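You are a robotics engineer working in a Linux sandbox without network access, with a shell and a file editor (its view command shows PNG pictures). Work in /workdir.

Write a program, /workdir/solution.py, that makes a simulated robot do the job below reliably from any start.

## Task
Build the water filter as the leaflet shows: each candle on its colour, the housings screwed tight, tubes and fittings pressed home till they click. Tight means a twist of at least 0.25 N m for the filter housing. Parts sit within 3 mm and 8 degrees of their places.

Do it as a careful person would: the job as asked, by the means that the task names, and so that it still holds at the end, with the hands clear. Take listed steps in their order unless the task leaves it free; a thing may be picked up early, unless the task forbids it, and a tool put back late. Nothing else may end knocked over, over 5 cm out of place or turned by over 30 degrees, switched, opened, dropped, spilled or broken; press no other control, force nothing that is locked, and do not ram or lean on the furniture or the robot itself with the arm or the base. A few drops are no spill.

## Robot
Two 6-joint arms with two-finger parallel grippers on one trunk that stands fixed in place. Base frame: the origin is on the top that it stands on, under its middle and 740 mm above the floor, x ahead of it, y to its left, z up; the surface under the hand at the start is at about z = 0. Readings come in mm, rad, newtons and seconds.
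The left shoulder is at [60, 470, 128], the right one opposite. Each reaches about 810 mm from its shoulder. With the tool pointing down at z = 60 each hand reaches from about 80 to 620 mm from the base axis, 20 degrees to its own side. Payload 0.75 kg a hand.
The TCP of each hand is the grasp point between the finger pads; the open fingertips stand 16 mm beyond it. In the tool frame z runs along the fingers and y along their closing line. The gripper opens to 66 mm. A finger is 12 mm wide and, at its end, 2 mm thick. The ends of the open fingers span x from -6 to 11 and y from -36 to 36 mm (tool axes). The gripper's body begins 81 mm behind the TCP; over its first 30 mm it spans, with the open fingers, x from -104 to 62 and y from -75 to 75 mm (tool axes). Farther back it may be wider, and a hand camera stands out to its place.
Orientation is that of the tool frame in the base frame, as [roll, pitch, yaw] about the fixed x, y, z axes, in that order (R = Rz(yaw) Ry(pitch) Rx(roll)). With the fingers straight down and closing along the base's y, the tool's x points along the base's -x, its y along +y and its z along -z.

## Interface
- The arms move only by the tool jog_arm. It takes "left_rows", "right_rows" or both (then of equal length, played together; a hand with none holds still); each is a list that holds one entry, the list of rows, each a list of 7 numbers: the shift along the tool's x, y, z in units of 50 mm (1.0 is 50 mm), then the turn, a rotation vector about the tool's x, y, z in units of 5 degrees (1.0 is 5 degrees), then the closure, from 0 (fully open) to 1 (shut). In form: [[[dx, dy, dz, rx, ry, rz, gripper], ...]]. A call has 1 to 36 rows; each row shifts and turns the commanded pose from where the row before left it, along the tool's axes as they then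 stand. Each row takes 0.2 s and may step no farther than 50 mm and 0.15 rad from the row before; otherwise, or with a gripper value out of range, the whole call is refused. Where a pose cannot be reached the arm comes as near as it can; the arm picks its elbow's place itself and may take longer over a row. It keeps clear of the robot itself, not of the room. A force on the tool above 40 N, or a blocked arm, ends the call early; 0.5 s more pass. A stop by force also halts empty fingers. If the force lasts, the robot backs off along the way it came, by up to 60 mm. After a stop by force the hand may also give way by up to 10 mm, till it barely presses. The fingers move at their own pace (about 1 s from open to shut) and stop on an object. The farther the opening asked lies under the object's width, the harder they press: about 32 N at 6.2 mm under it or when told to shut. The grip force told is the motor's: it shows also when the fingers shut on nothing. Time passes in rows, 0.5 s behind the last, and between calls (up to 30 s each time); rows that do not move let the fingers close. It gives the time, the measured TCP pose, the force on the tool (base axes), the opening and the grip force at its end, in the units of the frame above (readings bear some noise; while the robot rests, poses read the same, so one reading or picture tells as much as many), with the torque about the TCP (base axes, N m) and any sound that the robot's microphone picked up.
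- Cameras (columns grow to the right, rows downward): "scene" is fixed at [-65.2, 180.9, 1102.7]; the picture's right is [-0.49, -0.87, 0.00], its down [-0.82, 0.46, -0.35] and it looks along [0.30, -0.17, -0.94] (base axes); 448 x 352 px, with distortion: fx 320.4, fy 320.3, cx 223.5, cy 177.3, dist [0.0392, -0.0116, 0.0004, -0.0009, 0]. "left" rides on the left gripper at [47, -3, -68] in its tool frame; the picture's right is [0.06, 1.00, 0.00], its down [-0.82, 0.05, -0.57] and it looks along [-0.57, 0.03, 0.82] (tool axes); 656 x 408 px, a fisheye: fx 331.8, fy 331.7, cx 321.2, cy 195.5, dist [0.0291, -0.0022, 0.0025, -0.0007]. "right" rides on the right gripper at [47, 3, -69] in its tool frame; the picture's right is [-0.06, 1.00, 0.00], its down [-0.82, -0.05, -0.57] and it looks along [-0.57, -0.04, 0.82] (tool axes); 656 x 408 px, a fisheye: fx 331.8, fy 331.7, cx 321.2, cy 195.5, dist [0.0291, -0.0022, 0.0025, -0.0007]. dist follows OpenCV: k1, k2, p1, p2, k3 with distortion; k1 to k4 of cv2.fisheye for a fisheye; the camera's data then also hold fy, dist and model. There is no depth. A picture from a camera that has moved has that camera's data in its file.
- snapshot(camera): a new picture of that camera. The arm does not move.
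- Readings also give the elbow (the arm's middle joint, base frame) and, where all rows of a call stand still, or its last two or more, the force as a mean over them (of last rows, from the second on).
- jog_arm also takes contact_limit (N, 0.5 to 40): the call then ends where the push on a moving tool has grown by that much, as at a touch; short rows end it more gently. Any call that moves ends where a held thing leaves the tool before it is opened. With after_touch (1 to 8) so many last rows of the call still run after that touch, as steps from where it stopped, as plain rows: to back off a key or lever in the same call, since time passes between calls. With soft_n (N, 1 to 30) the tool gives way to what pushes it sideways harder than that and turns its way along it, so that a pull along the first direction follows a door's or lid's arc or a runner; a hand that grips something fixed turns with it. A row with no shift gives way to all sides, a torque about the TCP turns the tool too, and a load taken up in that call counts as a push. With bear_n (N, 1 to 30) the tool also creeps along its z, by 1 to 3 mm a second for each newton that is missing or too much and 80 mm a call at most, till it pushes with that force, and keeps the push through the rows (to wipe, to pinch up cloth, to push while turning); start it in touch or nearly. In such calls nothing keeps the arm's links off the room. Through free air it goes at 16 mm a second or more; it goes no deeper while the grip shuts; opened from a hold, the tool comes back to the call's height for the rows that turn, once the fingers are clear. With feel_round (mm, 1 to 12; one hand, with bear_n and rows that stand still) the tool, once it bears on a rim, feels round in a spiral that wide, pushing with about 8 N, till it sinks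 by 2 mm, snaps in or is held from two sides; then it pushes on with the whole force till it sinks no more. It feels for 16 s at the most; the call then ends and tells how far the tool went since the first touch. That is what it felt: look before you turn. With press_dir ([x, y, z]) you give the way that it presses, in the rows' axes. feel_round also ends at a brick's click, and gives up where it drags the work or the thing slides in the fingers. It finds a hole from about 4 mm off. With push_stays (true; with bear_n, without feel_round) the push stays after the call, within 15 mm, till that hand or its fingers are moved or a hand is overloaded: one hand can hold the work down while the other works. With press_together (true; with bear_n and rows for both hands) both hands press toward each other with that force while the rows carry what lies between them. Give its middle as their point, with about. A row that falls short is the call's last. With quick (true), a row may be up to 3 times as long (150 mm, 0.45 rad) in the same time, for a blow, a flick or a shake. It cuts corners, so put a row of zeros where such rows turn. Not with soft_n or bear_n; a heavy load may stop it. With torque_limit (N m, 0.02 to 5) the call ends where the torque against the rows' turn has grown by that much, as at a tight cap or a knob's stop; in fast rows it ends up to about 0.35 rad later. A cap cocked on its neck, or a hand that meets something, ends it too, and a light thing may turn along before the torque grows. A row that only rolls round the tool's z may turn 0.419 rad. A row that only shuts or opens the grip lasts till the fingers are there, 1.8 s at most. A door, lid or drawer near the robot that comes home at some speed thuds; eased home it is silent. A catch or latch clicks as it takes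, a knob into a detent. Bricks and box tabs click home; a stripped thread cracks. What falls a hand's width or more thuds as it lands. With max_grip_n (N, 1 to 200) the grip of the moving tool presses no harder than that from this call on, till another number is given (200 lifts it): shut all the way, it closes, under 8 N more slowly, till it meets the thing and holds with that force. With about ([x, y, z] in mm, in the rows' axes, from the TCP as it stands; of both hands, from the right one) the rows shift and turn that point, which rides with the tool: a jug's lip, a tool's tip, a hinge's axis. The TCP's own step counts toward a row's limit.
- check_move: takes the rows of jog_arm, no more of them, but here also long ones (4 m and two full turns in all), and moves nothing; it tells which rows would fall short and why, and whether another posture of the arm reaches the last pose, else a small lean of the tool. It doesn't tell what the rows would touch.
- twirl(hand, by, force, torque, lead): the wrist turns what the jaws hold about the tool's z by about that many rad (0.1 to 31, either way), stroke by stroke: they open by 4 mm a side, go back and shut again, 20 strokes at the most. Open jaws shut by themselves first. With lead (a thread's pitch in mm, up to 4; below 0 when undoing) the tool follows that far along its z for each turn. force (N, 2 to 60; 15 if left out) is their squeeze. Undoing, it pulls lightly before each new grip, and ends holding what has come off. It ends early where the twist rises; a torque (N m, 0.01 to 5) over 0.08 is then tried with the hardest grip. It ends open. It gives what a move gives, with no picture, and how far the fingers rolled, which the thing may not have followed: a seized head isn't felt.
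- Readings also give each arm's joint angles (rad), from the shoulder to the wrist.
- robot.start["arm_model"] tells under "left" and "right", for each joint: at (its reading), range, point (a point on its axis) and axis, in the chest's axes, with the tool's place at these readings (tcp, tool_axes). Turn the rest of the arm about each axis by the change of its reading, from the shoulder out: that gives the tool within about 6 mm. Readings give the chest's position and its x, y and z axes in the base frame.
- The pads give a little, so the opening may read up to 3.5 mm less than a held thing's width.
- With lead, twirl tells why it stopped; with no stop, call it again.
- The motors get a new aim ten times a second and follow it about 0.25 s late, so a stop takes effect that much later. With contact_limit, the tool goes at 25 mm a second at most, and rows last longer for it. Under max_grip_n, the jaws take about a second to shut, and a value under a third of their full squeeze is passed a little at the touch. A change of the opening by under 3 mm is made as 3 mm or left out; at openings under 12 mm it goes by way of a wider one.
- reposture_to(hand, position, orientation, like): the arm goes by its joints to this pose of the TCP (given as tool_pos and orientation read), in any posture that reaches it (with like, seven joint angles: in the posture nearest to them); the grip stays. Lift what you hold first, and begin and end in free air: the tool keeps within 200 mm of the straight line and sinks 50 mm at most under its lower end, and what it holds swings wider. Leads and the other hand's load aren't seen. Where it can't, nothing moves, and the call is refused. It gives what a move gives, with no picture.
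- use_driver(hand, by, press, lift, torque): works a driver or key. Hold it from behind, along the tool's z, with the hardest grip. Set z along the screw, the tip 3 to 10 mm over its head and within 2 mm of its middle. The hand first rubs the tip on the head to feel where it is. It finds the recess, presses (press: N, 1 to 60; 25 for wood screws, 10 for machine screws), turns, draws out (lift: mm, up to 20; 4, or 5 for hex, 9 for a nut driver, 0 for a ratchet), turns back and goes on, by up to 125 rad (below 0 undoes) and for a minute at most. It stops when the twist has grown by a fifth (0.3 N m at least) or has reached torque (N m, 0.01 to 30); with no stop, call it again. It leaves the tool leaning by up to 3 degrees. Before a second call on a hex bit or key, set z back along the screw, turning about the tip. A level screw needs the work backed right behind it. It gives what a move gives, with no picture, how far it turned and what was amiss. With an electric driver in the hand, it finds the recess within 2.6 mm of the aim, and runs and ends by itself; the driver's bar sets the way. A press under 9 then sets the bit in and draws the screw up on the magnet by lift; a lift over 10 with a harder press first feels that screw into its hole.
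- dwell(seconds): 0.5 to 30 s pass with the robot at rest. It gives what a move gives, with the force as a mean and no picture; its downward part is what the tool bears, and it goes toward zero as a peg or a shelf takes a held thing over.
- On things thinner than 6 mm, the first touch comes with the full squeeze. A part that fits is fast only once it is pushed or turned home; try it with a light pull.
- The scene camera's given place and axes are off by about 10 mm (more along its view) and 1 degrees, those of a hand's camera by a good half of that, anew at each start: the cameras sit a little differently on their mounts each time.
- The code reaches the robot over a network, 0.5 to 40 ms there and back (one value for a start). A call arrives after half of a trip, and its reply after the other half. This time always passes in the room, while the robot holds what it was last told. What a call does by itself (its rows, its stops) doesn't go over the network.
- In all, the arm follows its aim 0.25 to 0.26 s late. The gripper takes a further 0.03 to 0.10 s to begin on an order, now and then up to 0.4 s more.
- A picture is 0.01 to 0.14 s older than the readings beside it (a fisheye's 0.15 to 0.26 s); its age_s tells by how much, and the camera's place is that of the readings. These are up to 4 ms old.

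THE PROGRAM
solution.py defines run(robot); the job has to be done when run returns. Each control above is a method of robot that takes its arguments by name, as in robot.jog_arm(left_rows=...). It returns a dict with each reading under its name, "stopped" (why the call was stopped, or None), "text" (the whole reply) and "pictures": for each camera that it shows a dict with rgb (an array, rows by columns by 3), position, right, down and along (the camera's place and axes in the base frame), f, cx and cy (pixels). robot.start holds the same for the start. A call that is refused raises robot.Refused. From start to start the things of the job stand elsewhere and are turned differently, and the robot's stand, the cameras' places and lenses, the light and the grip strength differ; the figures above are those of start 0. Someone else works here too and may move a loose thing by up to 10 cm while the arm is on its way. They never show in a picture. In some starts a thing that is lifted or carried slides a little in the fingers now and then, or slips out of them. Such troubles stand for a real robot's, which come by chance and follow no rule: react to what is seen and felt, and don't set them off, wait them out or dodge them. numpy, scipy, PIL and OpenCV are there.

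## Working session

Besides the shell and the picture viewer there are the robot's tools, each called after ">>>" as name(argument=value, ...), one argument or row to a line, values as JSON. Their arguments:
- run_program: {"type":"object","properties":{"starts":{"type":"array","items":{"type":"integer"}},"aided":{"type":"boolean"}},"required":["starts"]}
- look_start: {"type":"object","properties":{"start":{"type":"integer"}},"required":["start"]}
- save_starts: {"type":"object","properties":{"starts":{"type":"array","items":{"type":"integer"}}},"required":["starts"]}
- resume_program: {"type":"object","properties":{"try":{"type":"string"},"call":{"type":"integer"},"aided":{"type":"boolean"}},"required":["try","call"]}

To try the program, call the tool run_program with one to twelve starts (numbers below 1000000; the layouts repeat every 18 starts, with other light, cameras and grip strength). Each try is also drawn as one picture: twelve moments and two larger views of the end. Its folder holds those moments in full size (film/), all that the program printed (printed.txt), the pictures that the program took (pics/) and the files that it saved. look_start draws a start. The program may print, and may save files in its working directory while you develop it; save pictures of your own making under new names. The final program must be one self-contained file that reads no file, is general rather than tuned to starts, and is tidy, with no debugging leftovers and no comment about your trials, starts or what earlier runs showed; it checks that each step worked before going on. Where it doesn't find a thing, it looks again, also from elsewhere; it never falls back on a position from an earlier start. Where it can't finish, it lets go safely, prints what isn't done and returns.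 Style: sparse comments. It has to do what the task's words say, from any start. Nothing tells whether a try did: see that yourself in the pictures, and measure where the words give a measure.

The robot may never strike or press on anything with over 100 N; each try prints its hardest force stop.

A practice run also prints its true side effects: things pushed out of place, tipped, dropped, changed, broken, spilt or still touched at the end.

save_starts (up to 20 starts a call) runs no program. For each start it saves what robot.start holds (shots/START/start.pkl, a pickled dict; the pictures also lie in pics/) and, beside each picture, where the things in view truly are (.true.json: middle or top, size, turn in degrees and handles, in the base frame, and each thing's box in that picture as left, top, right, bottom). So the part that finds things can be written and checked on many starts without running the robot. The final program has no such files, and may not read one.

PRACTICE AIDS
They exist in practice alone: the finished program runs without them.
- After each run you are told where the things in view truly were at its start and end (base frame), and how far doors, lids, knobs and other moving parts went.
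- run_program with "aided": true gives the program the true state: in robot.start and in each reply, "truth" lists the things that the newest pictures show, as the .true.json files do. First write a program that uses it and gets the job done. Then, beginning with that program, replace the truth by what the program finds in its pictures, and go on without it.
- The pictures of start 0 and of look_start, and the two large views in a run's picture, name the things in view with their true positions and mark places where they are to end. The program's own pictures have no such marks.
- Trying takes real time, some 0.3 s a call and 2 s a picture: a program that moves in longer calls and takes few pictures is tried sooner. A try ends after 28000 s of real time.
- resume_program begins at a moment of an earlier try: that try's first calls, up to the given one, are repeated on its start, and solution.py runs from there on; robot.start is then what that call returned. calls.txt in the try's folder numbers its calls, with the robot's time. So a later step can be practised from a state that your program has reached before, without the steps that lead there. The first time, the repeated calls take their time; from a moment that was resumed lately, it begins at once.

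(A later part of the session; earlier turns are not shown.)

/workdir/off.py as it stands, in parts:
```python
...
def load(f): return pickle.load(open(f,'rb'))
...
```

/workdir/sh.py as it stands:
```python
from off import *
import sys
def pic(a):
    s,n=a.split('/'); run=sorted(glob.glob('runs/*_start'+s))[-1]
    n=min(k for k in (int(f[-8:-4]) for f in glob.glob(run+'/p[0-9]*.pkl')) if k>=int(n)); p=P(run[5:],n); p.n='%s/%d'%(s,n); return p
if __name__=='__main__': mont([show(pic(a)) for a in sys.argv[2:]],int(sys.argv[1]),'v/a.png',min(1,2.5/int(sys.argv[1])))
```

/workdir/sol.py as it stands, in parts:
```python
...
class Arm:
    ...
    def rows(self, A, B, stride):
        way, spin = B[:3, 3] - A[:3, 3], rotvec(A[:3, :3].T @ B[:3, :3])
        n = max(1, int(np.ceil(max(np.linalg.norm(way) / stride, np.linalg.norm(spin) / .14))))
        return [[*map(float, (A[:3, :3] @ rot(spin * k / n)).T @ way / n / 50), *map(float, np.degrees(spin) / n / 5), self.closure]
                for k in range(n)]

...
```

```bash
cd /workdir && cat src/e_room.py; cat exp.py; cat build.py; cat ed.py
```

```text
# ---------------------------------------------------------------- the work place

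def posts_at(T, posts):
    posts = np.array(posts, float)
    feet, tops = apply(T, posts[:, [0, 1, 3]]), apply(T, posts[:, [0, 1, 4]])
    return np.c_[(feet + tops)[:, :2] / 2, posts[:, 2], np.sort([feet[:, 2], tops[:, 2]], 0).T]


class Part:
    def __init__(self, name):
        self.name, self.sort, self.kind = name, name.split()[-1], KINDS[name]
        self.T = self.hold = self.width = self.source = self.place = None
        self.moved = self.lost = self.fallen = self.fitted = self.done = False
        self.slide, self.model, self.tried, self.relays, self.mishaps = np.eye(4), None, [], 0, 0

    def posts(self, T=None):
        return posts_at(self.T if T is None else T, self.kind.posts)

    def points(self):
        return np.concatenate([circle([x, y, z], r, 8 if r > 10 else 3, None).points for x, y, r, *ends in self.kind.posts for z in ends])

    def middle(self, T):
        return pose(p=apply(T, self.points()).mean(0))

    def lowest(self, T):
        posts = self.posts(T)
        return (posts[:, 3] - posts[:, 2] * np.sin(np.radians(tilt_of(T)))).min()

    def lies(self, T):
        """Notes where the part has come to lie; a round one is given the frame whose y axis is level."""
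        if self.sort == 'candle' and tilt_of(T) > 100:
            T = T @ shift(z=75) @ turn('y', 180)
        if self.sort not in FLAT and tilt_of(T) > 8:
            T = upright(T[:3, 3], np.degrees(np.arctan2(T[1, 2], T[0, 2]))) @ turn('y', tilt_of(T))
        self.T, self.lost, self.fallen = T, False, True
        self.model = FALLEN[self.name].model if tilt_of(T) > 20 else None


def block(xs, ys, zs):
    return np.array(np.meshgrid(*(np.linspace(a, b, int(abs(b - a) / 22) + 2) for a, b in (xs, ys, zs)))).reshape(3, -1).T


BODY = np.concatenate([block((-20, 20), (-77, 77), (-75, -105)), block((-38, 30), (-17, 17), (-87, -135)),
                       block((45, 62), (-10, 10), (-68, -97)), block((-30, 30), (-30, 30), (-160, -225))[::2],
                       apply(shift(-98, 0, -95) @ turn('y', 27), block((0, 40), (-26, 26), (0, -34)))])


def hand_points(width):
    points = []
    for z in (15, 5, -8, -22, -38, -55, -72):
        back, front = np.interp(z, (-72, -55, 15), (-20, -28, -1.2)), np.interp(z, (-72, -55, -38, 15), (20, 30, 20, 8.7))
        faces = np.interp(z, (-55, 15), (6.5, 0)), np.interp(z, (-55, -38, 15), (28, 25, 2))
        points += [(x, side * (width / 2 + y), z) for x in np.linspace(back, front, 3) for y in faces for side in (-1, 1)]
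    return np.r_[points, BODY]


CELL, CLUTTER = 4, 22.
CELLS = np.stack(np.meshgrid(np.arange(-40, 720, CELL), np.arange(-720, 400, CELL), 0., indexing='ij'), -1)[:, :, 0]


class Room:
    """What is known of the things on the table."""

    def __init__(self, arms):
        self.parts = [Part(name) for name, kind in KINDS.items() for _ in range(kind.count)]
        self.fixed = [(0, 0, 55, 0, 100), (0, 0, 28, 0, 600)] + [(*arm.points[0, :2], 60, 0, 150) for arm in arms]
        self.wall = self.leaflet = self.head = None
        self.rack_yaw = self.tray_yaw = 0.
        self.head_lost = False
        self.ground = np.full(CELLS.shape[:2], PLATE)
        for arm in arms:
            arm.elbow_room = partial(self.elbow_room, arm)

    def standing(self, without):
        return [part for part in self.parts if part.T is not None and part.hold is None and not part.lost and part is not without]

    def posts(self, without=None):
        return np.concatenate([self.fixed, posts_at(self.head, HEAD_POSTS), *(part.posts() for part in self.standing(without))])

    def screens(self, without=None):
        """The fitted parts, as posts that hide what lies behind them."""
        return [post + ([0, 0, -2.5, 0, -11] if part.name == 'housing' else [0, 0, 1, 0, 0])
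                for part in self.parts if part.fitted and part.name != 'ring' and part is not without for post in part.posts()]

    def assembly(self, eye):
        """The edges of the head and of the housings that are tight on it."""
        housings = [placed(bowl_model, part.place) for part in self.parts if part.done and part.name == 'housing']
        return head_model(eye) + [edge for model in housings for edge in model(eye)]

    def move_head(self, T):
        T = upright(T[:3, 3] * [1, 1, 0], yaw_of(T))
        for part in self.parts:
            if part.fitted:
                part.T = T @ inv(self.head) @ part.T
        self.head = T

    def gaps(self, points, posts):
        across = np.hypot(points[:, :1] - posts[:, 0], points[:, 1:2] - posts[:, 1]) - posts[:, 2]
        over = np.maximum(posts[:, 3] - points[:, 2:], points[:, 2:] - posts[:, 4])
        gaps = (np.hypot(across.clip(0), over.clip(0)) + np.maximum(across, over).clip(None, 0)).min(1)
        if self.wall is not None:
            gaps = np.minimum(gaps, 4 - apply(inv(self.wall), points)[:, 0])
        if self.leaflet is not None:
            x, y, z = apply(inv(self.leaflet[0] @ turn('y', 26)), points).T
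            gaps = np.minimum(gaps, np.max([-x, np.abs(y) - self.leaflet[1], z - 295], 0))
        return gaps

    def on_plate(self, points, margin=0.):
        x, y, _ = apply(inv(self.head), points).T
        return (np.abs(x + 25.3) < 65 + margin) & (np.abs(y) < 170 + margin)

    def map_ground(self, pictures, colour='wood'):
        """Notes where the table is bare, or shows only this colour."""
        cells, seen, bare = CELLS.reshape(-1, 3), False, False
        for picture in pictures:
            local = apply(inv(picture.camera), CELLS)
            colours, shown = picture.sample(picture.project(local)), picture.shows(local.reshape(-1, 3)).reshape(self.ground.shape)
            seen, bare = seen | shown, bare | shown & (np.maximum(tint(colours, 'wood'), tint(colours, colour)) > .3)
        bare = cv2.medianBlur(np.uint8(bare), 5) > 0
        self.ground[seen] = np.where(bare, 0, CLUTTER)[seen]
        self.ground.flat[self.on_plate(cells) | (self.gaps(cells, np.array(self.fixed)) < 0)] = PLATE

    def bare_spots(self):
        """Some spots of bare table, each with the room round it."""
        room = CELL * cv2.distanceTransform(np.uint8(self.ground == 0), cv2.DIST_L2, 3)
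        room = np.minimum(room, 50 + room / 10) - np.abs(CELLS - np.clip(CELLS, (100, -480, 0), (450, 150, 0))).sum(2)
        for _ in range(7):
            spot = CELLS.reshape(-1, 3)[room.argmax()]
            yield spot, room.max()
            room[np.linalg.norm(CELLS - spot, axis=2) < 80] = -np.inf

    def spare(self, T, hand, posts, low=False):
        """The least room that the hand has at T, less a margin that grows toward the wrist. Low poses go by the mapped ground."""
        points, ground = apply(T, hand), np.where(hand[:, 2] < -45, 35, -np.inf)
        if low:
            cells = np.clip(np.round((points - CELLS[0, 0])[:, :2] / CELL), 0, np.subtract(self.ground.shape, 1)).astype(int)
            ground = np.where(hand[:, 2] < 0, self.ground[tuple(cells.T)] - 3, -np.inf)
        return (np.minimum(self.gaps(points, posts), points[:, 2] - ground) - np.interp(hand[:, 2], (-90, 15), (8, 1.5))).min()

    def elbow_room(self, arm, q):
        return (self.gaps(arm.bones(q), np.array(self.fixed[:2])) - np.repeat([20, 45], [2, 5])).min()

    def update(self, picture):
        """Takes over the places of the loose parts that a picture shows, and returns these parts."""
        picture, sightings, seen = picture.behind(self.screens()), [], []
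        loose = [part for part in self.parts if not (part.fitted or part.fallen) and part.hold is None and part.kind.mark]
        for name, kind in {part.name: part.kind for part in loose}.items():
            for T in candidates(picture, kind):
                found = refine(picture, kind.model, T, spread((8, 8, 2), (.5, .5, 10)), (6, 3, 2), kind.nudges, .8)
                whole = sum(len(edge.points) for edge in kind.model(apply(inv(found.T), picture.camera[:3, 3])))
                if found.hits > .55 * whole and apart(found.T, picture.camera) < 340:
                    sightings.append((found.hits / whole, name, found.T))
        sightings.sort(key=lambda s: -s[0])
        sightings = [s for k, s in enumerate(sightings)
                     if all(apart(s[2], t[2]) > (44 if s[1] == t[1] == 'tube' else 24) for t in sightings[:k])]
        for limit in (30, 140, np.inf):
            for sighting in list(sightings):
                distances = {part: 150 if part.T is None else apart(part.T, sighting[2]) for part in loose
                             if part.name == sighting[1] and part not in seen}
                part = min(distances, key=distances.get, default=None)
                if part and distances[part] < min(limit, 151):
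                    part.T = sighting[2]
                    seen.append(part)
                    sightings = [s for s in sightings if s is not sighting]
        rings = [part.T for part in seen if part.name == 'ring']
        if len(rings) > 1:
            self.rack_yaw = np.degrees(np.arctan2(*(rings[0] - rings[1])[1::-1, 3]))
        for T in rings:
            T[:] = upright(T[:3, 3], self.rack_yaw)
        self.read_tray(picture, seen)
        return seen

    def confirm(self, picture, part):
        """Whether a part that was let go of is still about where it was left."""
        model = spout_model if part.name == 'spout' else part.kind.model
        nudges = [turn('z', yaw) for yaw in (8, -8, 16, -16, 24, -24)] + around(5)
        found = refine(picture.behind(self.screens(part)), model, part.T, spread((5, 5, 2), (2, 2, 10)), (8, 5, 3, 2), nudges, .6)
        log(' confirm', picture.n, dg(inv(part.T) @ found.T), found.hits, found.tried)
        if found.hits > max(.55 * found.tried, 25):
            part.T = found.T
            return True
        return False

    def blinds(self, part):
        """All that is known to stand about, as posts that may hide a part."""
        others = [other.posts() + [0, 0, 1.5, 0, 0] for other in self.standing(part)]
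        return np.concatenate([self.fixed, posts_at(self.head, PLATE_POSTS), *others])

    def may_lie(self, part, spot):
        ours = spot[1] < 230 or part.sort in IN_TRAY
        return ours and self.gaps(spot[None], np.array(self.fixed))[0] > -10

    def sight_fallen(self, picture, part):
        """The likely poses of a fallen part in a picture, the best one first."""
        fallen, picture = FALLEN[part.name], picture.behind(self.blinds(part))
        guesses = [T for T in [part.T, *candidates(picture, part.kind)[:2]] if T is not None and self.may_lie(part, T[:3, 3])]
        blobs = sorted((blob for blob in picture.blobs(fallen.colour, 60, PLATE) if len(blob) < 15000), key=len, reverse=True)
        for tilt in fallen.tilts:
            height = -part.lowest(turn('y', tilt) @ shift(z=-fallen.middle))
            spots = [(picture.on_level(blob.mean(0), ground + height), ground) for blob in blobs for ground in (0, PLATE)]
            spots = [spot for spot, ground in spots if self.on_plate(spot, ground - 10) == (ground > 0) and self.may_lie(part, spot)]
            guesses += fallen_candidates(picture, fallen, tilt, [spot for spot in spots if apart(pose(p=spot), picture.camera) < 300][:6])
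        fits = [refine(picture, fallen.model, T, spread(10, 12), (8, 5, 3, 2)) for T in guesses]
        others = [other.middle(other.T) for other in self.standing(part) if other.name == part.name]
        fits = [found for found in fits if merit(found) > 12 and all(apart(part.middle(found.T), other) > 16 for other in others)]
        return sorted(fits, key=merit, reverse=True)

    def at_rest(self, part, T):
        """The pose nearest to T in which a part lies still on the table or on the head."""
        axis, rests = (T[:3, 0], (0, 180)) if part.sort in FLAT else (T[:3, 2], FALLEN[part.name].rests)
        middle, change = part.middle(T), min(np.radians(rests) - np.arccos(axis[2].clip(-1, 1)), key=abs)
        T = middle @ pose(rot(change * unit(np.cross(UP, axis)))) @ inv(middle) @ T
        return shift(z=PLATE * self.on_plate(middle[:3, 3]) - part.lowest(T)) @ T

    def pin_down(self, pictures, part):
        """The pose of a fallen part that agrees best with several pictures; one in which it lies still counts for more."""
        model, guesses, probes, fits = FALLEN[part.name].model, [], [(0, 0, 0), (0, 0, 25), (0, 25 * (part.sort in FLAT), 0)], []
        for found in sorted((found for picture in pictures for found in self.sight_fallen(picture, part)), key=merit, reverse=True):
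            if all(np.abs(apply(found.T, probes) - apply(T, probes)).max() > 6 for T in guesses):
                guesses.append(found.T)
        pictures = [picture.behind(self.blinds(part)) for picture in pictures]

        def fitted(T, sigma):
            local = inv(part.middle(T)) @ T
            views = [(picture, picture.camera, placed(model, local)) for picture in pictures]
            T = fit(views, part.middle(T), sigma, (14, 8, 5, 4)).T
            return Fit(T @ local, *np.sum([fit([view], T, spread(1, .01), (5, 3, 2))[1:] for view in views], 0))

        for T in guesses[:20]:
            free = fitted(T, spread(10, 15))
            still = fitted(self.at_rest(part, free.T), spread((8, 8, .3), (.05, .05, 15)))
            fits += [(merit(free) + 6 * min(part.lowest(free.T) + 2, 0), free), (merit(still) + .2 * still.hits, still)]
        return max(fits, key=lambda scored: scored[0])[1]

    def read_tray(self, picture, seen):
        """The gauge and the elbow tell how their tray is turned, and where in it the spout stands."""
        gauge, elbow, spout = (next(part for part in self.parts if part.name == name) for name in ('gauge', 'elbow', 'spout'))
        if gauge in seen and elbow in seen and abs(apart(gauge.T, elbow.T) - 60.4) < 6:
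            self.tray_yaw = np.degrees(np.arctan2(*(elbow.T - gauge.T)[1::-1, 3])) + 53.4
        elif elbow in seen and abs(yaw_of(turn('z', -self.tray_yaw) @ elbow.T)) > 7:
            self.tray_yaw = yaw_of(elbow.T)
        if gauge in seen:
            gauge.T = read_dial(picture, gauge.T)
        for part, offset in ((elbow, (51, -.8)), (gauge, (87, -49.3))):
            if part in seen and not spout.moved:
                spout.T = upright(part.T[:3, 3] * [1, 1, 0], self.tray_yaw) @ shift(*offset) @ spout.kind.rest


def apart(A, B):
    return np.linalg.norm(A[:2, 3] - B[:2, 3])


def strain(arm, T):
    """How awkward a pose is for an arm."""
    stretch = np.linalg.norm(T[:3, 3] - 200 * T[:3, 2] - arm.points[1])
    q = arm.joints_for(T) if stretch < 600 else None
    if q is None or arm.elbow_room(q) < 0 or q[4] < .4:
        return np.inf
    wrist, *sides = np.linalg.norm((apply(T, [(0, 0, -200), (0, 57, -49), (0, 0, -49), (0, -57, -49)]) - arm.points[1])[:, :2], axis=1)
    excess = np.maximum([(stretch - 500) / 30, (170 - wrist) / 30, (150 - min(sides)) / 7, (.7 - abs(q[4])) / .1], 0)
    return np.sum(excess ** 2) + (q[5] / 1.2) ** 2 + q[3] ** 2


def cost(room, arm, poses, hand, posts, bound=np.inf, low=False):
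    total = 0.
    for T in poses:
        spare = room.spare(T, hand, posts, low)
        total += ((max(14 - spare, 0) / 6) ** 2 + 30 * max(-spare, 0)) / len(poses)
    for T in poses:
        total += strain(arm, T) / len(poses) if total < bound else 0
    if total < bound and T[2, 3] < 160 and strain(arm, raised(arm, T, 160)) == np.inf:
        total += 50
    return total


def raised(arm, T, level):
    """T brought up to a level, and toward the shoulder or nearer to upright if it has to be."""
    T = shift(z=max(level - T[2, 3], 0)) @ T
    inward = unit((arm.points[1] - T[:3, 3] + 200 * T[:3, 2]) * [1, 1, 0])
    for _ in range(20):
        if np.linalg.norm(T[:3, 3] - 200 * T[:3, 2] - arm.points[1]) > 599.9:
            T = pose(p=5 * inward) @ T
    leaning = (pose(rot(share * np.cross(T[:3, 2], -UP)) @ T[:3, :3], T[:3, 3]) for share in (0, .2, .4, .7, 1))
    return next((U for U in leaning if arm.joints_for(U) is not None), T)


def straight(arm, first, last):
    """Joint goals that carry the tool along a straight line; None if it cannot go there."""
    A, B = arm.true_pose(first), arm.true_pose(last)
    steps = int(np.abs(last - first).max() / .12 + apart(A, B) / 50) + 2
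    way = [arm.joints_for(pose(arm.true_pose(q)[:3, :3], p))
           for q, p in zip(np.linspace(first, last, steps), np.linspace(A[:3, 3], B[:3, 3], steps))]
    return None if any(q is None for q in way) or np.abs(np.diff(way, axis=0)).max() > .4 else way


def crossings(arm, start, goal):
    """Ways from above one pose to above another: the direct ones from low to high, then those round by the middle of the table."""
    for detour, level in [*product([None], range(60, 361, 30)), *product((60, 120), (180, 240, 300))]:
        corners = [raised(arm, start, level), raised(arm, goal, level)]
        if detour:
            corners[1:1] = [raised(arm, pose(p=detour * unit(([330, -200, 0] - T[:3, 3]) * [2, 1, 0])) @ T, level) for T in corners]
        if apart(corners[0], start) > 12:
            corners[:0] = [raised(arm, start, height) for height in np.linspace(start[2, 3], level, 4)[1:-1]]
        corners = [arm.joints_for(T) for T in corners]
        if any(q is None for q in corners):
            continue
        legs = list(zip(corners, corners[1:]))
        yield [q for a, b in legs for q in np.linspace(a, b, int(np.abs((b - a) * [2.5, 2, 2, 1, 1, 1]).max() / .12) + 2)]
        lines = [straight(arm, a, b) for a, b in legs]
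        if all(lines):
            yield sum(lines, [])


def leg(arm, first, last):
    """The joints on the way from one joint goal to the next."""
    A, B = arm.chain(first)[0], arm.chain(last)[0]
    way = [(A @ from_vec(share * to_vec(inv(A) @ B)), first + share * (last - first)) for share in (.2, .4, .6, .8)]
    return [q for q in (arm.solve(*step) for step in way) if q is not None]


def route(room, arm, goal, part=None):
    """Joint goals up, over and down to a pose, on the first way that is clear for the hand and what it holds; and the stride for it."""
    last, best = None if goal is None else arm.joints_for(goal), (-12, None)
    if last is None:
        return None
    posts, hand, start = room.posts(part), hand_points(max(arm.width, OPEN * (1 - arm.closure))), arm.tool
    load = apply(part.hold, part.points()) if part else hand[:12]
    floor = 45 if all(other.fitted for other in room.parts if other.name == 'housing') else 100
    ends, cramped = [min(room.spare(T, hand, posts), 0) for T in (start, goal)], min(arm.elbow_room(arm.q) + 3, 0)

    def spare(T):
        away = min(apart(T, start), apart(T, goal), 40)
        wanted = min(10, *(end + .1 * np.linalg.norm(T[:3, 3] - E[:3, 3]) * (away > 5) for end, E in zip(ends, (start, goal))))
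        below = min(room.gaps(apply(T, load), posts).min(), apply(T, load)[:, 2].min() - floor) - .4 * away if away > 5 else np.inf
        return min(room.spare(T, hand, posts) - wanted, below)

    for over in crossings(arm, start, goal):
        least = np.inf
        for q in over:
            least = min(least, spare(arm.true_pose(q))) if least > best[0] else least
        if least > best[0] + 1:
            legs = leg(arm, arm.q, over[0]) + leg(arm, over[-1], last)
            least = min(least, *(spare(arm.true_pose(q)) for q in legs), *(2 * (arm.elbow_room(q) - cramped) for q in over + legs))
        if least > best[0] + 1:
            best = least, ([*over[:-1:2], over[-1], last], 45. if least > -1 else 12.)
        if best[0] > -1:
            break
    if best[0] < -1: log(' tight way', best[0], noway(room, arm, goal, part))  #dev
    return best[1]


def follow(arm, way):
    if way is None:
        raise Trouble('there is no clear way for the %s arm' % arm.side)
    goals, stride = way
    if arm.drive([q for q, before in zip(goals, [arm.q] + goals) if np.abs(q - before).max() > 1e-4] or goals[-1:], stride, wait=1):
        raise Trouble('the %s arm was stopped on its way' % arm.side)


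def travel(room, arm, goal, part=None):
    follow(arm, route(room, arm, goal, part))


def vantage(room, arm, spot, height=275, best_lean=0, unlike=(), sought=None):
    """A good pose from which to look down on a spot, well apart from where some pictures were taken."""
    hand, posts, best = hand_points(OPEN), room.posts(), (np.inf, None)
    target, screens = circle([*spot[:2], 8 + PLATE * room.on_plate([*spot[:2], 0])], 12, 6, None).points, room.blinds(sought)
    for lean in (0, 15, 30, -15):
        for yaw in range(-180, 180, 20):
            T = hand_at([*spot[:2], 0], yaw, lean)
            sight = T[:3, :3] @ [-.33, 0, 1]
            T[:3, 3] += sight * height / sight[2] - T[:3, :3] @ arm.mount[:3, 3]
            score = ((lean - best_lean) / 15) ** 2 + sum((max(200 - apart(T @ arm.mount, p.camera), 0) / 50) ** 2 for p in unlike)
            score += 20 * np.mean(~in_sight((T @ arm.mount)[:3, 3], target, screens)) if sought else 0
            score += cost(room, arm, [T], hand, posts, best[0] - score)
            if score < best[0]:
                best = score, T
    return best[1] if best[0] < 70 else None
def run(robot):
    J=begin(robot); t0=time.time()
    def guard(f,*a):
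        try: f(*a)
        except Exception as e:
            log('FAILED',f.__name__,a[:1],e if isinstance(e,Trouble) else traceback.format_exc())
            try:
                arm=J.busy; J.recover(arm); J.put_back(arm)
            except Exception:
                log(traceback.format_exc())
                if J.loads[arm]: J.let_go(arm)
            return True
    ps=J.persist
    def persist(step,f,n=5):
        n0=J.robot.n
        def limited():
            if J.robot.n>n0+260: raise RuntimeError('too long')
            return step()
        try: ps(limited,f,n)
        except RuntimeError: raise Trouble(f)
    J.persist=persist
    n=sum(p.done for p in J.room.parts)
    for k,(name,place) in enumerate(STEPS):
        if k<n or J.robot.n>2300: continue
        guard(J.clear_way,name,place)
        if guard(J.install,name,place):
            p=max((p for p in J.room.parts if p.name==name and not p.done),key=lambda p:len(p.tried)+p.lost); p.done=True
            if name=='housing' and not p.fitted: J.room.parts.remove(p)
        checkpoint(J)
    guard(J.finish); log('END',J.robot.n,J.robot.t); pickle.dump(CALLS,open('calls.pkl','wb'))
import sys,glob,base64
s=''.join(open(f).read() for f in sorted(glob.glob('/workdir/src/*.py')))
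clean=''.join(l for l in s.splitlines(True) if not l.strip().startswith('log(') and not l.rstrip().endswith('#dev'))
open('/workdir/sol.py','w').write(s+'\ndef log(*a): pass\ndef nt(*a): pass\ndef dg(*a): pass\ndef noway(*a): pass\nimport sys\n')
if len(sys.argv)==1: s=clean
if len(sys.argv)>1:
    s+=open('/workdir/dev.py').read()
    for f in sys.argv[1:]:
        s+=open(f).read() if f.endswith('.py') else 'STATE = %r\n'%base64.b64encode(open(f,'rb').read())
open('/workdir/solution.py','w').write(s)
A,B,C,D,R,F=['/workdir/src/'+n for n in ('a_vision.py','b_kit.py','c_arm.py','d_calib.py','e_room.py','f_job.py')]
def sub(f,a,b):
    s=open(f).read(); assert s.count(a)==1,(f,s.count(a),a); open(f,'w').write(s.replace(a,b))
def between(f,a,z,b):
    s=open(f).read(); assert s.count(a)==1,(f,s.count(a),a); i=s.index(a); j=s.index(z,i+len(a)) if z else len(s); open(f,'w').write(s[:i]+b+s[j:])
```

```bash
cd /workdir && grep -n "bung" runs/034_start118/log.txt | head; awk '/== bung/{c++} c>=1 && c<=2' runs/034_start118/log.txt | cut -c1-220 | head -70; sed -n 425,442p runs/034_start118/calls.txt | cut -c1-220
```

```text
164:===== bung 421 542.8
186: AFTER bung 455 [ 0.86  0.13 -0.47  0.88 -0.26 -0.2 ] 62 62 TRUE [296.0, -76.0] z[111.0, 128.0] tilt 0 yaw 178.0 
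188:===== bung 456 590.5
238: AFTER bung 576 [ 0.16 -0.56 -0.1   0.15 -0.23 -0.14] 49 49 TRUE [303.0, -164.0] z[111.0, 128.0] tilt 1 yaw 79.0 
240:===== bung 577 815.2
247: TROUBLE 586 no bung stands ready
271: TROUBLE 656 no bung is found
295: TROUBLE 726 no bung is found
319: TROUBLE 796 no bung is found
343: TROUBLE 866 no bung is found
===== bung 421 542.8
   #425 t=551 check_move  ['every row is in reach']
   #426 t=551 check_move  ['every row is in reach']
 plan right 19 lean 25 from [-0.27 -0.32 -0.91] to [-0.3   0.3  -0.91] 22.5
 track 429 [ 1.48 -2.56 -0.35 -0.01  0.02  0.  ] 69 69
 track 432 [ 0.25 -0.1  -0.53  0.    0.01 -0.  ] 70 70
 at [-0.81  0.02 -0.83  0.16 -0.07 -0.34] [0.8 0.8 3. ]
 width 22.2 32.9
   #436 t=567 jog_arm  ['heard: thud, thud']
 hand 440 [-0.52 -0.1  -0.29  0.01 -0.34  0.02] 44 44
 spare -1.3
 head [ 0.    0.06  0.16 -0.02 -0.04  0.11] 171 186
 over 441 [ 0.29  0.36 11.99 -0.09 -0.12  0.13] TRUE [296.0, -75.0] z[123.0, 140.0] tilt 0 yaw 178.0
 in [-0.68  0.52  6.5   0.23  0.52  0.12] [0.4 0.  4.1]
 hand 444 [-0.11  0.02  0.29  0.    0.09  0.01] 44 44
 seen [-0.74  0.49  6.19  0.16  0.58  0.12] TRUE [296.0, -74.0] z[117.0, 134.0] tilt 1 yaw 178.0
 down [-0.66  0.78  5.8   0.03  0.36 -0.3 ] [ 0.6 -0.6  8.1]
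 press 12 [-0.26  1.15  3.96  0.21  0.22 -0.39] [-0.7  0.4 10. ]  TRUE [297.0, -74.0] z[115.0, 132.0] tilt 0 yaw 177.0
 press 16 [ 0.16  0.94  0.99  0.19 -0.23 -0.18] [-0.6 -1.3 11.9]  TRUE [297.0, -75.0] z[112.0, 129.0] tilt 0 yaw 177.0
 press 20 [ 0.59  1.22 -0.2   0.17 -0.42 -0.1 ] [ 2.5  2.9 20.5]  TRUE [297.0, -75.0] z[111.0, 128.0] tilt 0 yaw 178.0
 press 24 [ 0.46  1.21 -0.26  0.33 -0.41 -0.14] [-1.6 -1.6 20.7]  TRUE [297.0, -75.0] z[111.0, 128.0] tilt 0 yaw 178.0
 head [-0.12  0.15  0.62  0.   -0.01  0.02] 178 222
 AFTER bung 455 [ 0.86  0.13 -0.47  0.88 -0.26 -0.2 ] 62 62 TRUE [296.0, -76.0] z[111.0, 128.0] tilt 0 yaw 178.0 
STATE 456
===== bung 456 590.5
 plan right 7 lean 25 from [-0.18 -0.38 -0.91] to [ 0.11 -0.41 -0.91] 22.5
 track 462 [-0.19  0.01 -0.45 -0.02  0.01  0.  ] 69 69
 track 465 [ 0.17  0.06 -0.38  0.    0.   -0.  ] 70 70
 at [-0.35 -0.83 -0.01 -0.14  0.07  0.06] [0.5 0.  3.1]
 width 22.6 33.0
   #469 t=610 jog_arm  ['heard: thud']
 FORCED DROP 469 [ 352.92 -248.3   139.18]
 TROUBLE 470 dropped
 sought 475 0 []
 sought 478 25 [array([ 336.05, -403.38,    4.4 ])]
 lies 487 [ 334.79 -401.49   16.96] 176.17748439700676 -0.7995357487643602 322 366 TRUE [327.0, -390.0] z[0.0, 17.0] tilt 180 yaw 57.0
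 relay? inf 92.73919546312568
 plan right 93 lean 180 from [ 0.05 -0.04 -1.  ] to [-0. -0. -1.] 22.5
 track 490 [ 0.47  0.48  0.05  0.07 -0.03  0.4 ] 75 90
 track 493 [ 0.22 -0.14  0.12  0.06 -0.05  0.03] 83 90
 at [ 0.61  0.56 -0.75  0.13  0.23  0.24] [1.9 0.3 6. ]
 width 22.2 33.5
 lay 497 [ 100. -152.   17.] 180.0
 hand 500 [-0.09 -0.02  0.01 -0.08 -1.27  0.01] 58 65
 sought 508 26 [array([  99.81, -152.55,    6.08])]
 lies 517 [  99.62 -152.18   16.98] 179.98886699467036 -0.023279334144703574 277 363 TRUE [82.0, -148.0] z[0.0, 17.0] tilt 180 yaw 133.0
 relay? inf 71.15051988169142
 plan right 71 lean 140 from [-0.25 -0.59 -0.77] to [-0.53 -0.59 -0.61] 22.5
 track 520 [-0.57  0.14  0.05 -0.02 -0.07  0.03] 75 90
 track 523 [ 0.12  0.48  0.11 -0.05 -0.01  0.01] 73 90
 at [-0.67  0.63  0.12  0.19  0.05 -0.04] [ 2.4 10.7 -2.6]
 width 22.2 33.3
 lay 526 [ 108.64 -153.72   12.  ] 90.0
 hand 529 [-1.06 -0.16  0.41  0.    5.13 -0.02] 56 63
 sought 537 19 [array([  97.38, -151.68,   -0.04])]
 lies 546 [ 106.12 -149.27   11.69] 90.00066774475032 -0.305657515360755 259 290 TRUE [81.0, -150.0] z[-4.0, 28.0] tilt 90 yaw -53.0
 plan right 17 lean 35 from [ 0.68  0.46 -0.57] to [ 0.15 -0.55 -0.82] 22.5
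 track 550 [-0.74 -0.61  0.08  0.   -0.    0.86] 66 72
 track 553 [ 0.05  0.37 -0.24  0.02 -0.03 -0.09] 65 72
 at [ 0.35 -0.8   0.38 -0.04 -0.06 -0.27] [-0.8  0.5  2.5]
 width 22.6 33.1
 hand 561 [-0.52 -0.04  0.29  0.01  0.22  0.02] 44 47
 spare 1.7
 head [ 1.23  0.73 -0.3  -0.01 -0.06  0.24] 85 134
 over 562 [ 0.03 -0.38 12.02  0.02  0.06 -0.08] TRUE [304.0, -164.0] z[123.0, 140.0] tilt 1 yaw 79.0
 in [ 0.31 -0.81  6.48 -0.11  0.06  0.18] [0.6 0.  5.8]
 hand 565 [ 0.   -0.03 -0.14  0.    0.14 -0.  ] 47 47
 seen [ 0.29 -0.77  6.59 -0.11 -0.09  0.18] TRUE [304.0, -165.0] z[117.0, 134.0] tilt 0 yaw 80.0
 down [ 0.5   0.55  6.63  0.55 -0.16 -0.08] [-0.9  2.2 11.4]
 press 12 [ 0.46  0.66  6.52  0.62 -0.2  -0.28] [ 0.   2.8 12.9]  TRUE [305.0, -164.0] z[117.0, 135.0] tilt 1 yaw 79.0
425 553.3 s check_move
426 553.3 s check_move
427 559.7 s jog_arm
428 560.4 s jog_arm
429 560.4 s snapshot
430 562.0 s jog_arm
431 562.8 s jog_arm
432 562.8 s snapshot
433 563.6 s jog_arm
434 564.3 s jog_arm
435 565.6 s jog_arm
436 567.2 s jog_arm
437 572.5 s jog_arm
438 573.3 s jog_arm
439 574.0 s jog_arm
440 574.0 s snapshot
441 574.9 s jog_arm
442 576.6 s jog_arm
```

```bash
cd /workdir && cat dev.py | cut -c1-200 | head -90; python3 - <<'E'
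import pickle,numpy as np
C=pickle.load(open('runs/034_start118/calls.pkl','rb'))
print(type(C),len(C)); 
c=C[435] if isinstance(C,list) else None
print(type(c)); 
print(str(c)[:1500])
E
```

```text
CALLS=[]
import sys, pickle, traceback, time
np.set_printoptions(precision=2, suppress=True, linewidth=200)
_log = open('log.txt', 'w')
def log(*a, **k):
    print(*a, file=_log, **k); _log.flush()
def dg(T):
    x = to_vec(T); return np.r_[x[:3], np.degrees(x[3:])]
class Spy:
    def __init__(s, robot, n=0):
        s._r = robot; s.n = n; s.start = robot.start; s.Refused = robot.Refused; s.truth = None; s.t = 0
    def __getattr__(s, name):
        f = getattr(s._r, name)
        def call(**kw):
            r = f(**kw); s.n += 1; s.truth = r.get('truth') or s.truth; s.t = r.get('t', s.t)
            if name=='jog_arm': CALLS.append((s.n,sys._getframe(2).f_code.co_name,sys._getframe(3).f_code.co_name,kw,{k:v for k,v in r.items() if k=='t' or k=='stopped' or k.startswith(list(kw)[0][:4]
            extra = [l for l in r['text'].split('\n') if not l.startswith(('left', 'right', 'chest', 't:', 'taken', 'stops so far', 'stopped in', 'hardest press'))]
            if extra or r.get('stopped'): log('   #%d t=%.0f' % (s.n, s.t), name, (r.get('stopped') or '').split('; the comm')[0], extra)
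            return r
        return call
_look = Arm.look
PICS = []
def _dlook(self, *a, **k):
    p = _look(self, *a, **k)
    n = self.robot.n
    pickle.dump(dict(data=p.data, tool=p.tool, mount=p.mount, width=p.width, q=p.q, side=self.side, truth=self.robot.truth), open('p%04d.pkl' % n, 'wb'))
    p.n = n
    return p
Arm.look = _dlook
STATE = None
def save_state(J):
    arms = {a.side: {k: getattr(a, k) for k in ('offsets', 'base', 'slack', 'mount', 'closure', 'axes', 'points', 'zero', 'limits', 'home', 'side', 'cast')} for a in (J.right, J.left)}
    room = {k: v for k, v in vars(J.room).items() if k != 'parts'}
    parts = [{k: v for k, v in vars(p).items() if k not in ('kind', 'model')} for p in J.room.parts]
    pickle.dump((J.robot.n, arms, room, parts), open('s%04d.pkl' % J.robot.n, 'wb')); log('STATE', J.robot.n); pickle.dump(CALLS,open('calls.pkl','wb'))
def checkpoint(J):
    J.right.jog(J.right.still(1)); save_state(J)
def begin(robot):
    if STATE is None:
        J = Job(Spy(robot)); J.prepare(); checkpoint(J); return J
    import base64
    n, arms, room, parts = pickle.loads(base64.b64decode(STATE)); robot = Spy(robot, n)
    init = Arm.__init__
    def restore(a, robot, side):
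        a.robot = robot; a.heard = ''; vars(a).update(arms[side]); a.read(robot.start)
    Arm.__init__ = restore; J = Job(robot); Arm.__init__ = init
    vars(J.room).update(room)
    for p, d in zip(J.room.parts, parts): vars(p).update(d); p.kind = KINDS[p.name]
    J.loads[J.right] = next((p for p in J.room.parts if p.hold is not None), None); J.busy = J.left if J.left.tool[1, 3] < 350 else J.right
    return J
TN={'cream candle':'sediment','black candle':'carbon','green candle':'mineral'}
def nt(J,name,T):
    name=getattr(name,'name',name); name=TN.get(name,name)
    ts=[t for t in J.robot.truth or [] if name in t['name']]
    if ts:
        t=min(ts,key=lambda t:np.linalg.norm(np.array(t['centre'][:2])-T[:2,3])); return 'TRUE %s z%s tilt %s yaw %s'%(t['centre'][:2],t['foot_top_z'],t['tilt'],t['yaw'])
    return ''
def noway(room,arm,goal,part):
    pickle.dump((arm.side,arm.q,arm.width,goal,part and (part.name,part.hold),room.posts(part)),open('w%04d.pkl'%arm.robot.n,'wb')); return arm.robot.n
<class 'list'> 1191
<class 'tuple'>
(552, 'look', '_dlook', {'right_rows': [[[0.0, 0.0, 0.0, 0.0, 0.0, 0.0, 0.4242424242424242]]]}, {'stopped': None, 't': 787.6, 'right_tool_pos': [87.1, -183.1, 22.4], 'right_orientation': [-3.053, 0.936, -2.513], 'right_force': [0.9, -4.3, 3.9], 'right_mean force': [0.35, -4.63, 3.62], 'right_torque': [-0.03, -0.13, -0.06], 'right_gripper_width': 37.8, 'right_finger_force': 0.0, 'right_joint angles': [2.07, 0.173, 0.0, 2.538, -1.29, 0.995, 2.555], 'right_elbow': [6.9, -373.1, 412.9], "right joints allow a turn about the tool's z of": [0.349, -5.585]})
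```

```bash
cd /workdir && sed -n 150,165p runs/034_start118/log.txt | cut -c1-200; for f in runs/0{28,29,30,31,32,34}_start*/log.txt; do awk -v f=$f '/^=====/{s=$2" "$3} /thud/{l=$0; getline n; if (n !~ /FORCED/) print f, s, l, "|", substr(n,1,60)}' $f; done | cut -c1-200
```

```text
 press 20 [ 0.97 -0.68  0.59 -0.17 -0.35  0.45] [ 1.7  0.9 16.2]  TRUE [312.0, -254.0] z[44.0, 119.0] tilt 0 yaw -78.0
 press 24 [ 0.96 -0.68  0.49 -0.17 -0.35  0.45] [-1.7  0.6 21.5]  TRUE [312.0, -254.0] z[44.0, 119.0] tilt 0 yaw -78.0
 head [ 0.11 -0.03  0.1   0.1  -0.02  0.04] 189 256
 AFTER candle 399 [ 0.64 -0.1   0.27  0.08 -0.15 -0.  ] 134 142 TRUE [312.0, -254.0] z[44.0, 119.0] tilt 0 yaw -78.0 
STATE 400
===== slide 400
   #410 t=527 check_move  ['every row is in reach']
   #411 t=527 check_move  ['every row is in reach']
 efforts {0: inf, 20: inf, 40: np.float64(21.556435749678677)}
 plan right 5 lean 15 from [-0.1  -0.24 -0.97] to [-0.18 -0.18 -0.97] 22.5
 track 414 [-0.21 -0.01 -0.45 -0.01  0.01  0.  ] 69 69
 track 417 [-0.06  0.13 -0.47 -0.01 -0.02  0.  ] 68 70
 at [ 0.08 -0.88  0.27  0.14  0.21  0.22] [1.3 0.7 2.9]
 width 22.2 32.9
===== bung 421 542.8
   #425 t=551 check_move  ['every row is in reach']
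runs/028_start42/log.txt housing 410    #423 t=472 jog_arm stopped in row 6 (right hand): the held thing left the tool ['heard: thud'] |  TROUBLE 423 the right arm met something on its way
runs/029_start51/log.txt tube 843    #952 t=1259 jog_arm stopped in row 12 (right hand): the held thing left the tool ['heard: thud'] |  TROUBLE 952 the right arm met something on its way
runs/029_start53/log.txt bung 855    #940 t=1244 jog_arm stopped in row 9 (right hand): the held thing left the tool ['heard: thud'] |  TROUBLE 940 the right arm met something on its way
runs/029_start54/log.txt ring 132    #146 t=161 jog_arm stopped in row 14 (right hand): the held thing left the tool ['heard: thud'] |  TROUBLE 146 the right arm met something on its way
runs/029_start54/log.txt ring 132  AFTER ring 181 [ -0.3   -0.04   8.14  -7.63 -14.16  -0.06] 53 65 TRUE [317.0, -260.0] z[28.0, 53.0] tilt 17 yaw -46.0 thud |  head [ 1.25 -0.19  0.46  0.04 -0.08 -0.
runs/029_start54/log.txt ring 132  AFTER ring 199 [ 0.62 -0.1   0.01 -0.4   0.47  0.24] 50 68 TRUE [316.0, -261.0] z[30.0, 34.0] tilt 0 yaw -47.0 thud | STATE 200
runs/029_start54/log.txt bung 780    #887 t=1358 jog_arm  ['heard: thud, thud'] | STATE 888
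runs/030_start70/log.txt housing 472    #485 t=546 jog_arm stopped in row 12 (right hand): the held thing left the tool ['heard: thud'] |  TROUBLE 485 the right arm was stopped on its way
runs/034_start109/log.txt housing 957    #970 t=1399 jog_arm stopped in row 5 (right hand): the held thing left the tool ['heard: thud'] |  TROUBLE 970 the right arm was stopped on its way
runs/034_start112/log.txt ring 128    #141 t=166 jog_arm stopped in row 12 (right hand): the held thing left the tool ['heard: thud'] |  TROUBLE 141 the right arm was stopped on its way
runs/034_start114/log.txt spout 1028    #1030 t=1592 jog_arm  ['heard: thud'] |  SPOUT DROP 1030 [ 297.12 -201.98  169.89]
runs/034_start118/log.txt bung 421    #436 t=567 jog_arm  ['heard: thud, thud'] |  hand 440 [-0.52 -0.1  -0.29  0.01 -0.34  0.02] 44 44
```

```bash
cd /workdir && python3 - <<'E'
import pickle,numpy as np
np.set_printoptions(precision=2,suppress=True,linewidth=200)
C=pickle.load(open('runs/034_start118/calls.pkl','rb'))
for c in C:
    if 412<=c[0]<=438:
        r=c[4]; rows=np.array(list(c[3].values())[0][0]); print(c[0],c[1],c[2],len(rows),(rows[:,:3].sum(0)*50),r['t'],r.get('right_tool_pos'),r.get('right_force'),r.get('right_gripper_width'))
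for n in (403,414,417,424,429,432,459,462):
    p=pickle.load(open('runs/034_start118/p%04d.pkl'%n,'rb'))
    print(n,[(t['name'],t['centre'],t['tilt']) for t in p['truth'] if 'bung' in t['name'] or 'strip' in t['name'] or 'plug' in t['name']])
print({t['name'] for t in p['truth']})
E
grep -n "bung" runs/034_start118/printed.txt | head; sed -n '/===== bung 780/,/STATE 888/p' runs/029_start54/log.txt | cut -c1-170 | tail -12
```

```text
412 drive follow 5 [-46.52 -52.04  98.32] 534.7 [295.3, -532.6, 75.4] [-0.4, -1.2, 4.2] 37.8
413 look _dlook 1 [0. 0. 0.] 535.5 [295.4, -532.6, 75.3] [0.6, -1.5, 3.2] 37.8
415 drive move 4 [ 5.28 -3.12 41.71] 536.9 [293.2, -543.6, 35.6] [0.4, 1.4, 2.8] 37.8
416 look _dlook 1 [0. 0. 0.] 537.6 [293.3, -543.6, 35.2] [0.7, 0.8, 4.4] 37.8
418 drive settle 1 [2.61 1.38 8.78] 538.4 [289.4, -546.5, 27.4] [1.3, 0.7, 2.9] 37.8
419 grip grasp 2 [0. 0. 0.] 539.8 [288.9, -548.1, 27.2] [0.6, 1.0, 2.7] 22.2
420 drive move 7 [-19.49 -40.84  -9.32] 541.7 [328.2, -546.8, 27.3] [-6.3, -0.6, -0.1] 22.2
421 grip let_go 2 [0. 0. 0.] 542.8 [329.1, -546.3, 27.5] [-5.7, 0.8, -0.2] 33.9
422 drive follow 33 [  67.56   20.55 -184.77] 550.3 [260.6, -455.7, 207.2] [0.6, -1.6, -3.4] 65.9
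423 look _dlook 1 [0. 0. 0.] 551.0 [260.6, -455.7, 207.2] [1.2, -2.1, -4.3] 65.9
427 drive follow 28 [-29.78 -25.95 156.5 ] 559.7 [225.0, -524.9, 73.7] [0.7, 1.3, 4.5] 37.8
428 look _dlook 1 [0. 0. 0.] 560.4 [225.1, -524.9, 73.6] [1.4, 0.7, 2.3] 37.8
430 drive move 5 [ 3.3  -7.44 43.43] 562.0 [216.2, -542.8, 33.5] [0.6, 1.6, 3.4] 37.8
431 look _dlook 1 [0. 0. 0.] 562.8 [215.7, -542.8, 33.0] [1.5, 0.9, 3.4] 37.8
433 drive settle 1 [ 0.5  -0.3   7.19] 563.6 [213.2, -544.5, 27.3] [1.2, 1.2, 3.1] 37.8
434 drive settle 1 [ 0.07 -0.71  0.86] 564.3 [212.9, -546.1, 26.1] [0.8, 0.8, 3.0] 37.8
435 grip grasp 2 [0. 0. 0.] 565.6 [213.2, -546.9, 25.6] [1.8, 0.5, 3.6] 22.2
436 drive move 5 [  8.83  -1.48 -36.19] 567.2 [215.8, -544.9, 57.4] [-0.4, 0.9, -5.1] 22.2
437 drive follow 23 [-62.78 333.76 -80.71] 572.5 [304.8, -84.2, 165.5] [-7.5, -7.6, -2.4] 22.2
438 drive move 1 [-2.36 -1.97 -0.4 ] 573.3 [304.2, -82.8, 158.5] [7.1, 7.7, 1.5] 22.2
403 [('candle bung', [176.0, -562.0, 14.0], 0), ('candle bung', [234.0, -560.0, 14.0], 0), ('candle bung', [292.0, -558.0, 14.0], 0)]
414 [('candle bung', [176.0, -562.0, 14.0], 0), ('candle bung', [234.0, -560.0, 14.0], 0), ('candle bung', [292.0, -558.0, 14.0], 0)]
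417 [('candle bung', [176.0, -562.0, 14.0], 0), ('candle bung', [234.0, -560.0, 14.0], 0), ('candle bung', [292.0, -558.0, 14.0], 0)]
424 [('candle bung', [214.0, -560.0, 14.0], 0), ('candle bung', [272.0, -558.0, 14.0], 0), ('candle bung', [331.0, -556.0, 14.0], 0)]
429 [('candle bung', [214.0, -560.0, 14.0], 0), ('candle bung', [272.0, -558.0, 14.0], 0), ('candle bung', [331.0, -556.0, 14.0], 0)]
432 [('candle bung', [214.0, -560.0, 14.0], 0), ('candle bung', [272.0, -558.0, 14.0], 0), ('candle bung', [331.0, -556.0, 14.0], 0)]
459 [('candle bung', [296.0, -76.0, 120.0], 0), ('candle bung', [268.0, -574.0, 14.0], 0), ('candle bung', [494.0, 933.0, -731.0], 0)]
462 [('candle bung', [296.0, -76.0, 120.0], 0), ('candle bung', [268.0, -574.0, 14.0], 0), ('candle bung', [494.0, 933.0, -731.0], 0)]
{'carbon candle', 'sediment candle', 'link tube', 'filter housing', 'candle bung', 'sealing ring', 'inlet elbow', 'mineral candle', 'pressure gauge'}
  File "solution.py", line 1910, in put_back
    travel(self.room, arm, shift(z=HOLDS[part.sort].draw + 15) @ home, part)
    ~~~~~~^^^^^^^^^^^^^^^^^^^^^^^^^^^^^^^^^^^^^^^^^^^^^^^^^^^^^^^^^^^^^^^^^^
  File "solution.py", line 2140, in travel
    if part is None or part in DROPPED or sys._getframe(1).f_code.co_name not in('hook','enter','cover'): return _travel(room,arm,goal,part)
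                                                                                                                 ~~~~~~~^^^^^^^^^^^^^^^^^^^^
  File "solution.py", line 1241, in travel
    raise Trouble('the %s arm met something on its way' % arm.side)
<run_path>.Trouble: the right arm met something on its way

   #887 t=1358 jog_arm  ['heard: thud, thud']
STATE 888
```

```bash
cd /workdir && python3 sh.py 2 118/424 118/432 118/459 118/462
```

```text
(no output)
```

View /workdir/v/a.png

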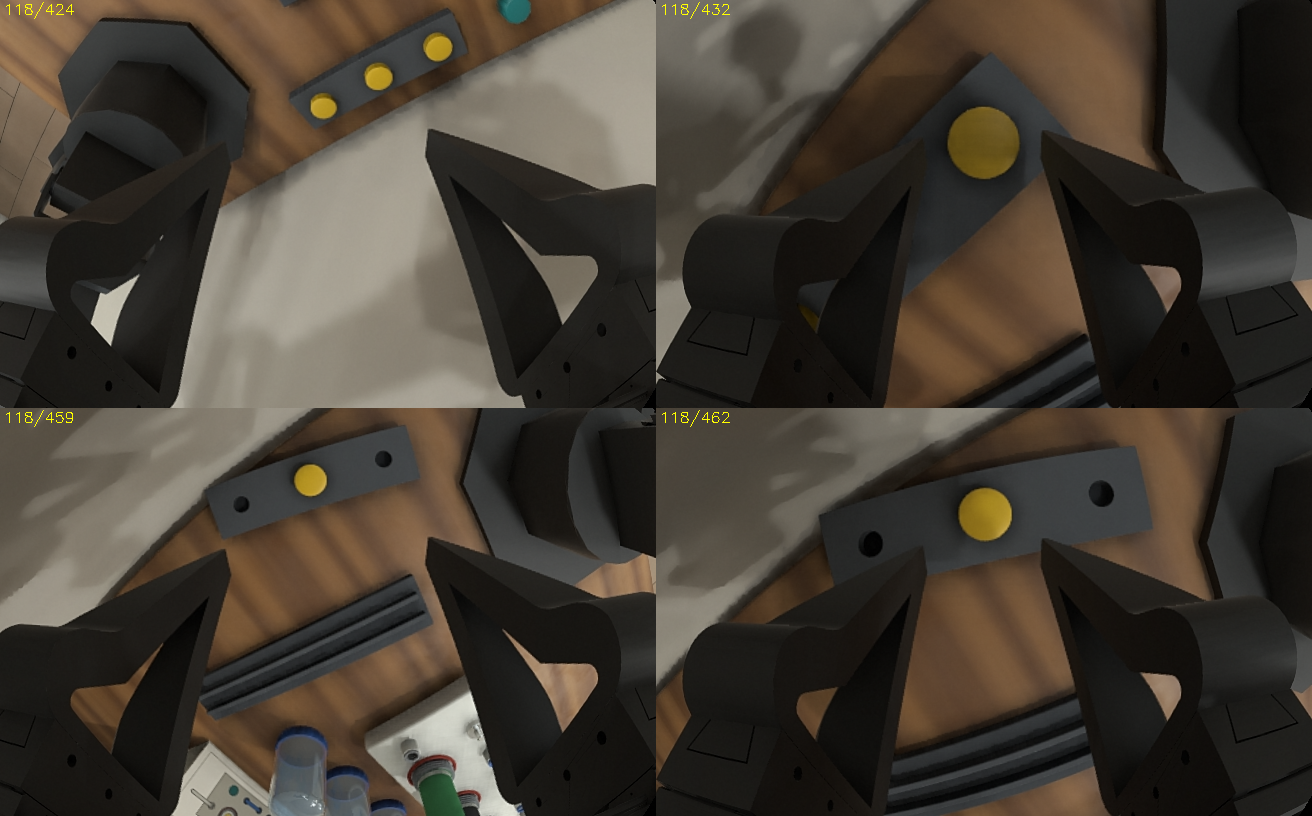

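```bash
cd /workdir; grep -n "=====\|FAILED" runs/034_start115/log.txt | head -12; awk '/FORCED/{c++} c==1' runs/034_start115/log.txt | cut -c1-200 | head -60
```

```text
2:===== ring 64 80.5
19:===== ring 96 112.2
34:===== ring 130 148.6
62:===== cream candle 198 219.8
103:===== black candle 301 382.9
193:FAILED install ('black candle',) the black candle could not be fitted
195:===== green candle 522 950.6
217:===== slide 560
221:===== bung 565 993.3
244:===== bung 606 1035.8
340:FAILED install ('bung',) the bung could not be fitted
342:===== bung 875 1497.6
 FORCED DROP 211 [316.15 -93.76  81.27]
 TROUBLE 212 dropped
 sought 219 6 [array([ 435.97, -115.15,   21.37])]
 lies 228 [ 400.27 -107.9    18.73] 89.99411281505512 0.22829701418664072 439 490 TRUE [426.0, -103.0] z[-4.0, 42.0] tilt 90 yaw -98.0
 relay? inf 119.60976121865907
 plan right 120 lean 120 from [ 0.54  0.18 -0.82] to [ 0.4   0.3  -0.87] 36.5
 track 231 [-0.39  0.06  0.15  0.05  0.32 -0.06] 74 77
 track 234 [-0.26 -0.07 -0.11 -0.   -0.02 -0.18] 54 79
 at [-1.43  0.8   0.5  -0.12  0.27 -0.31] [2.9 7.1 5.6]
 width 37.1 33.1
 lay 242 [ 128. -156.   75.] 180.0
 hand 245 [ 0.28 -0.58 -0.01  0.22  0.14 -1.2 ] 47 63
 sought 253 8 [array([ 124.46, -156.76,   37.77])]
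 lies 262 [ 124.38 -156.96   75.44] 179.968884623445 0.4290024067721099 425 557 TRUE [114.0, -153.0] z[0.0, 75.0] tilt 180 yaw -7.0
 plan right 1 lean 0 from [ 0. -0. -1.] to [ 0.  0. -1.] 36.5
 track 265 [-0.32  0.09  0.08 -0.2   0.07 -0.01] 75 107
 track 268 [ 0.11 -0.11 -0.23  0.36 -0.06 -0.  ] 115 128
 at [-0.19  0.23  0.77 -0.6   0.08  0.06] [-1.1  0.1  2.9]
 width 35.9 33.2
 hand 280 [-0.13 -0.06 -0.62 -0.02 -0.18  0.  ] 84 105
 spare 38.5
 head [ 0.62  0.14 -0.35 -0.   -0.04  0.15] 55 73
 over 285 [-0.17 -0.28 13.48 -0.13 -0.21  0.17] TRUE [304.0, -88.0] z[57.0, 132.0] tilt 180 yaw -29.0
 in [-0.48 -0.35  9.44  0.06 -0.12 -0.2 ] [0.  1.8 2.8]
 in [-0.47 -0.54  4.46 -0.04  0.24 -0.06] [0.8 1.1 2.7]
 hand 289 [ 0.01 -0.01  0.02  0.06  0.01  0.  ] 86 105
 seen [-0.37 -0.61  4.14 -0.1   0.13  0.01] TRUE [304.0, -88.0] z[48.0, 123.0] tilt 180 yaw -29.0
 down [-0.39 -0.11  1.83 -0.04  0.24  0.02] [1.1 1.  2.9]
 press 12 [-0.3  -0.27  0.44 -0.1   0.2   0.33] [-1.3 -3.6  8.7]  TRUE [304.0, -88.0] z[44.0, 119.0] tilt 180 yaw -28.0
 press 16 [-0.74 -0.34  0.34 -0.09  0.32  0.32] [ 0.  -1.6 14.7]  TRUE [304.0, -88.0] z[44.0, 119.0] tilt 180 yaw -28.0
 press 20 [-0.83 -0.39  0.24 -0.09  0.32  0.32] [ 2.3  2.5 20.8]  TRUE [304.0, -88.0] z[44.0, 119.0] tilt 180 yaw -28.0
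 press 24 [-0.8  -0.57  0.18 -0.26  0.32  0.33] [-1.4  0.1 22.5]  TRUE [304.0, -88.0] z[44.0, 119.0] tilt 180 yaw -28.0
 head [ 0.35  0.17 -0.06 -0.01 -0.03  0.05] 68 104
 AFTER candle 300 [-0.11 -0.32  0.44  0.02 -0.32 -0.03] 85 113 TRUE [304.0, -88.0] z[44.0, 119.0] tilt 180 yaw -28.0 
STATE 301
===== black candle 301 382.9
 plan right 5 lean 20 from [ 0.19  0.3  -0.94] to [ 0.24  0.24 -0.94] 36.5
 track 307 [-0.19  0.28 -0.5   0.21  0.09  0.  ] 109 118
 track 310 [ 0.    0.23 -0.25 -0.06  0.04 -0.  ] 109 121
 at [ 0.03 -0.26  0.42  0.01  0.09 -0.05] [ -9.  -10.7  -0.8]
 width 36.9 32.2
   #317 t=401 jog_arm  ['heard: thud']
```

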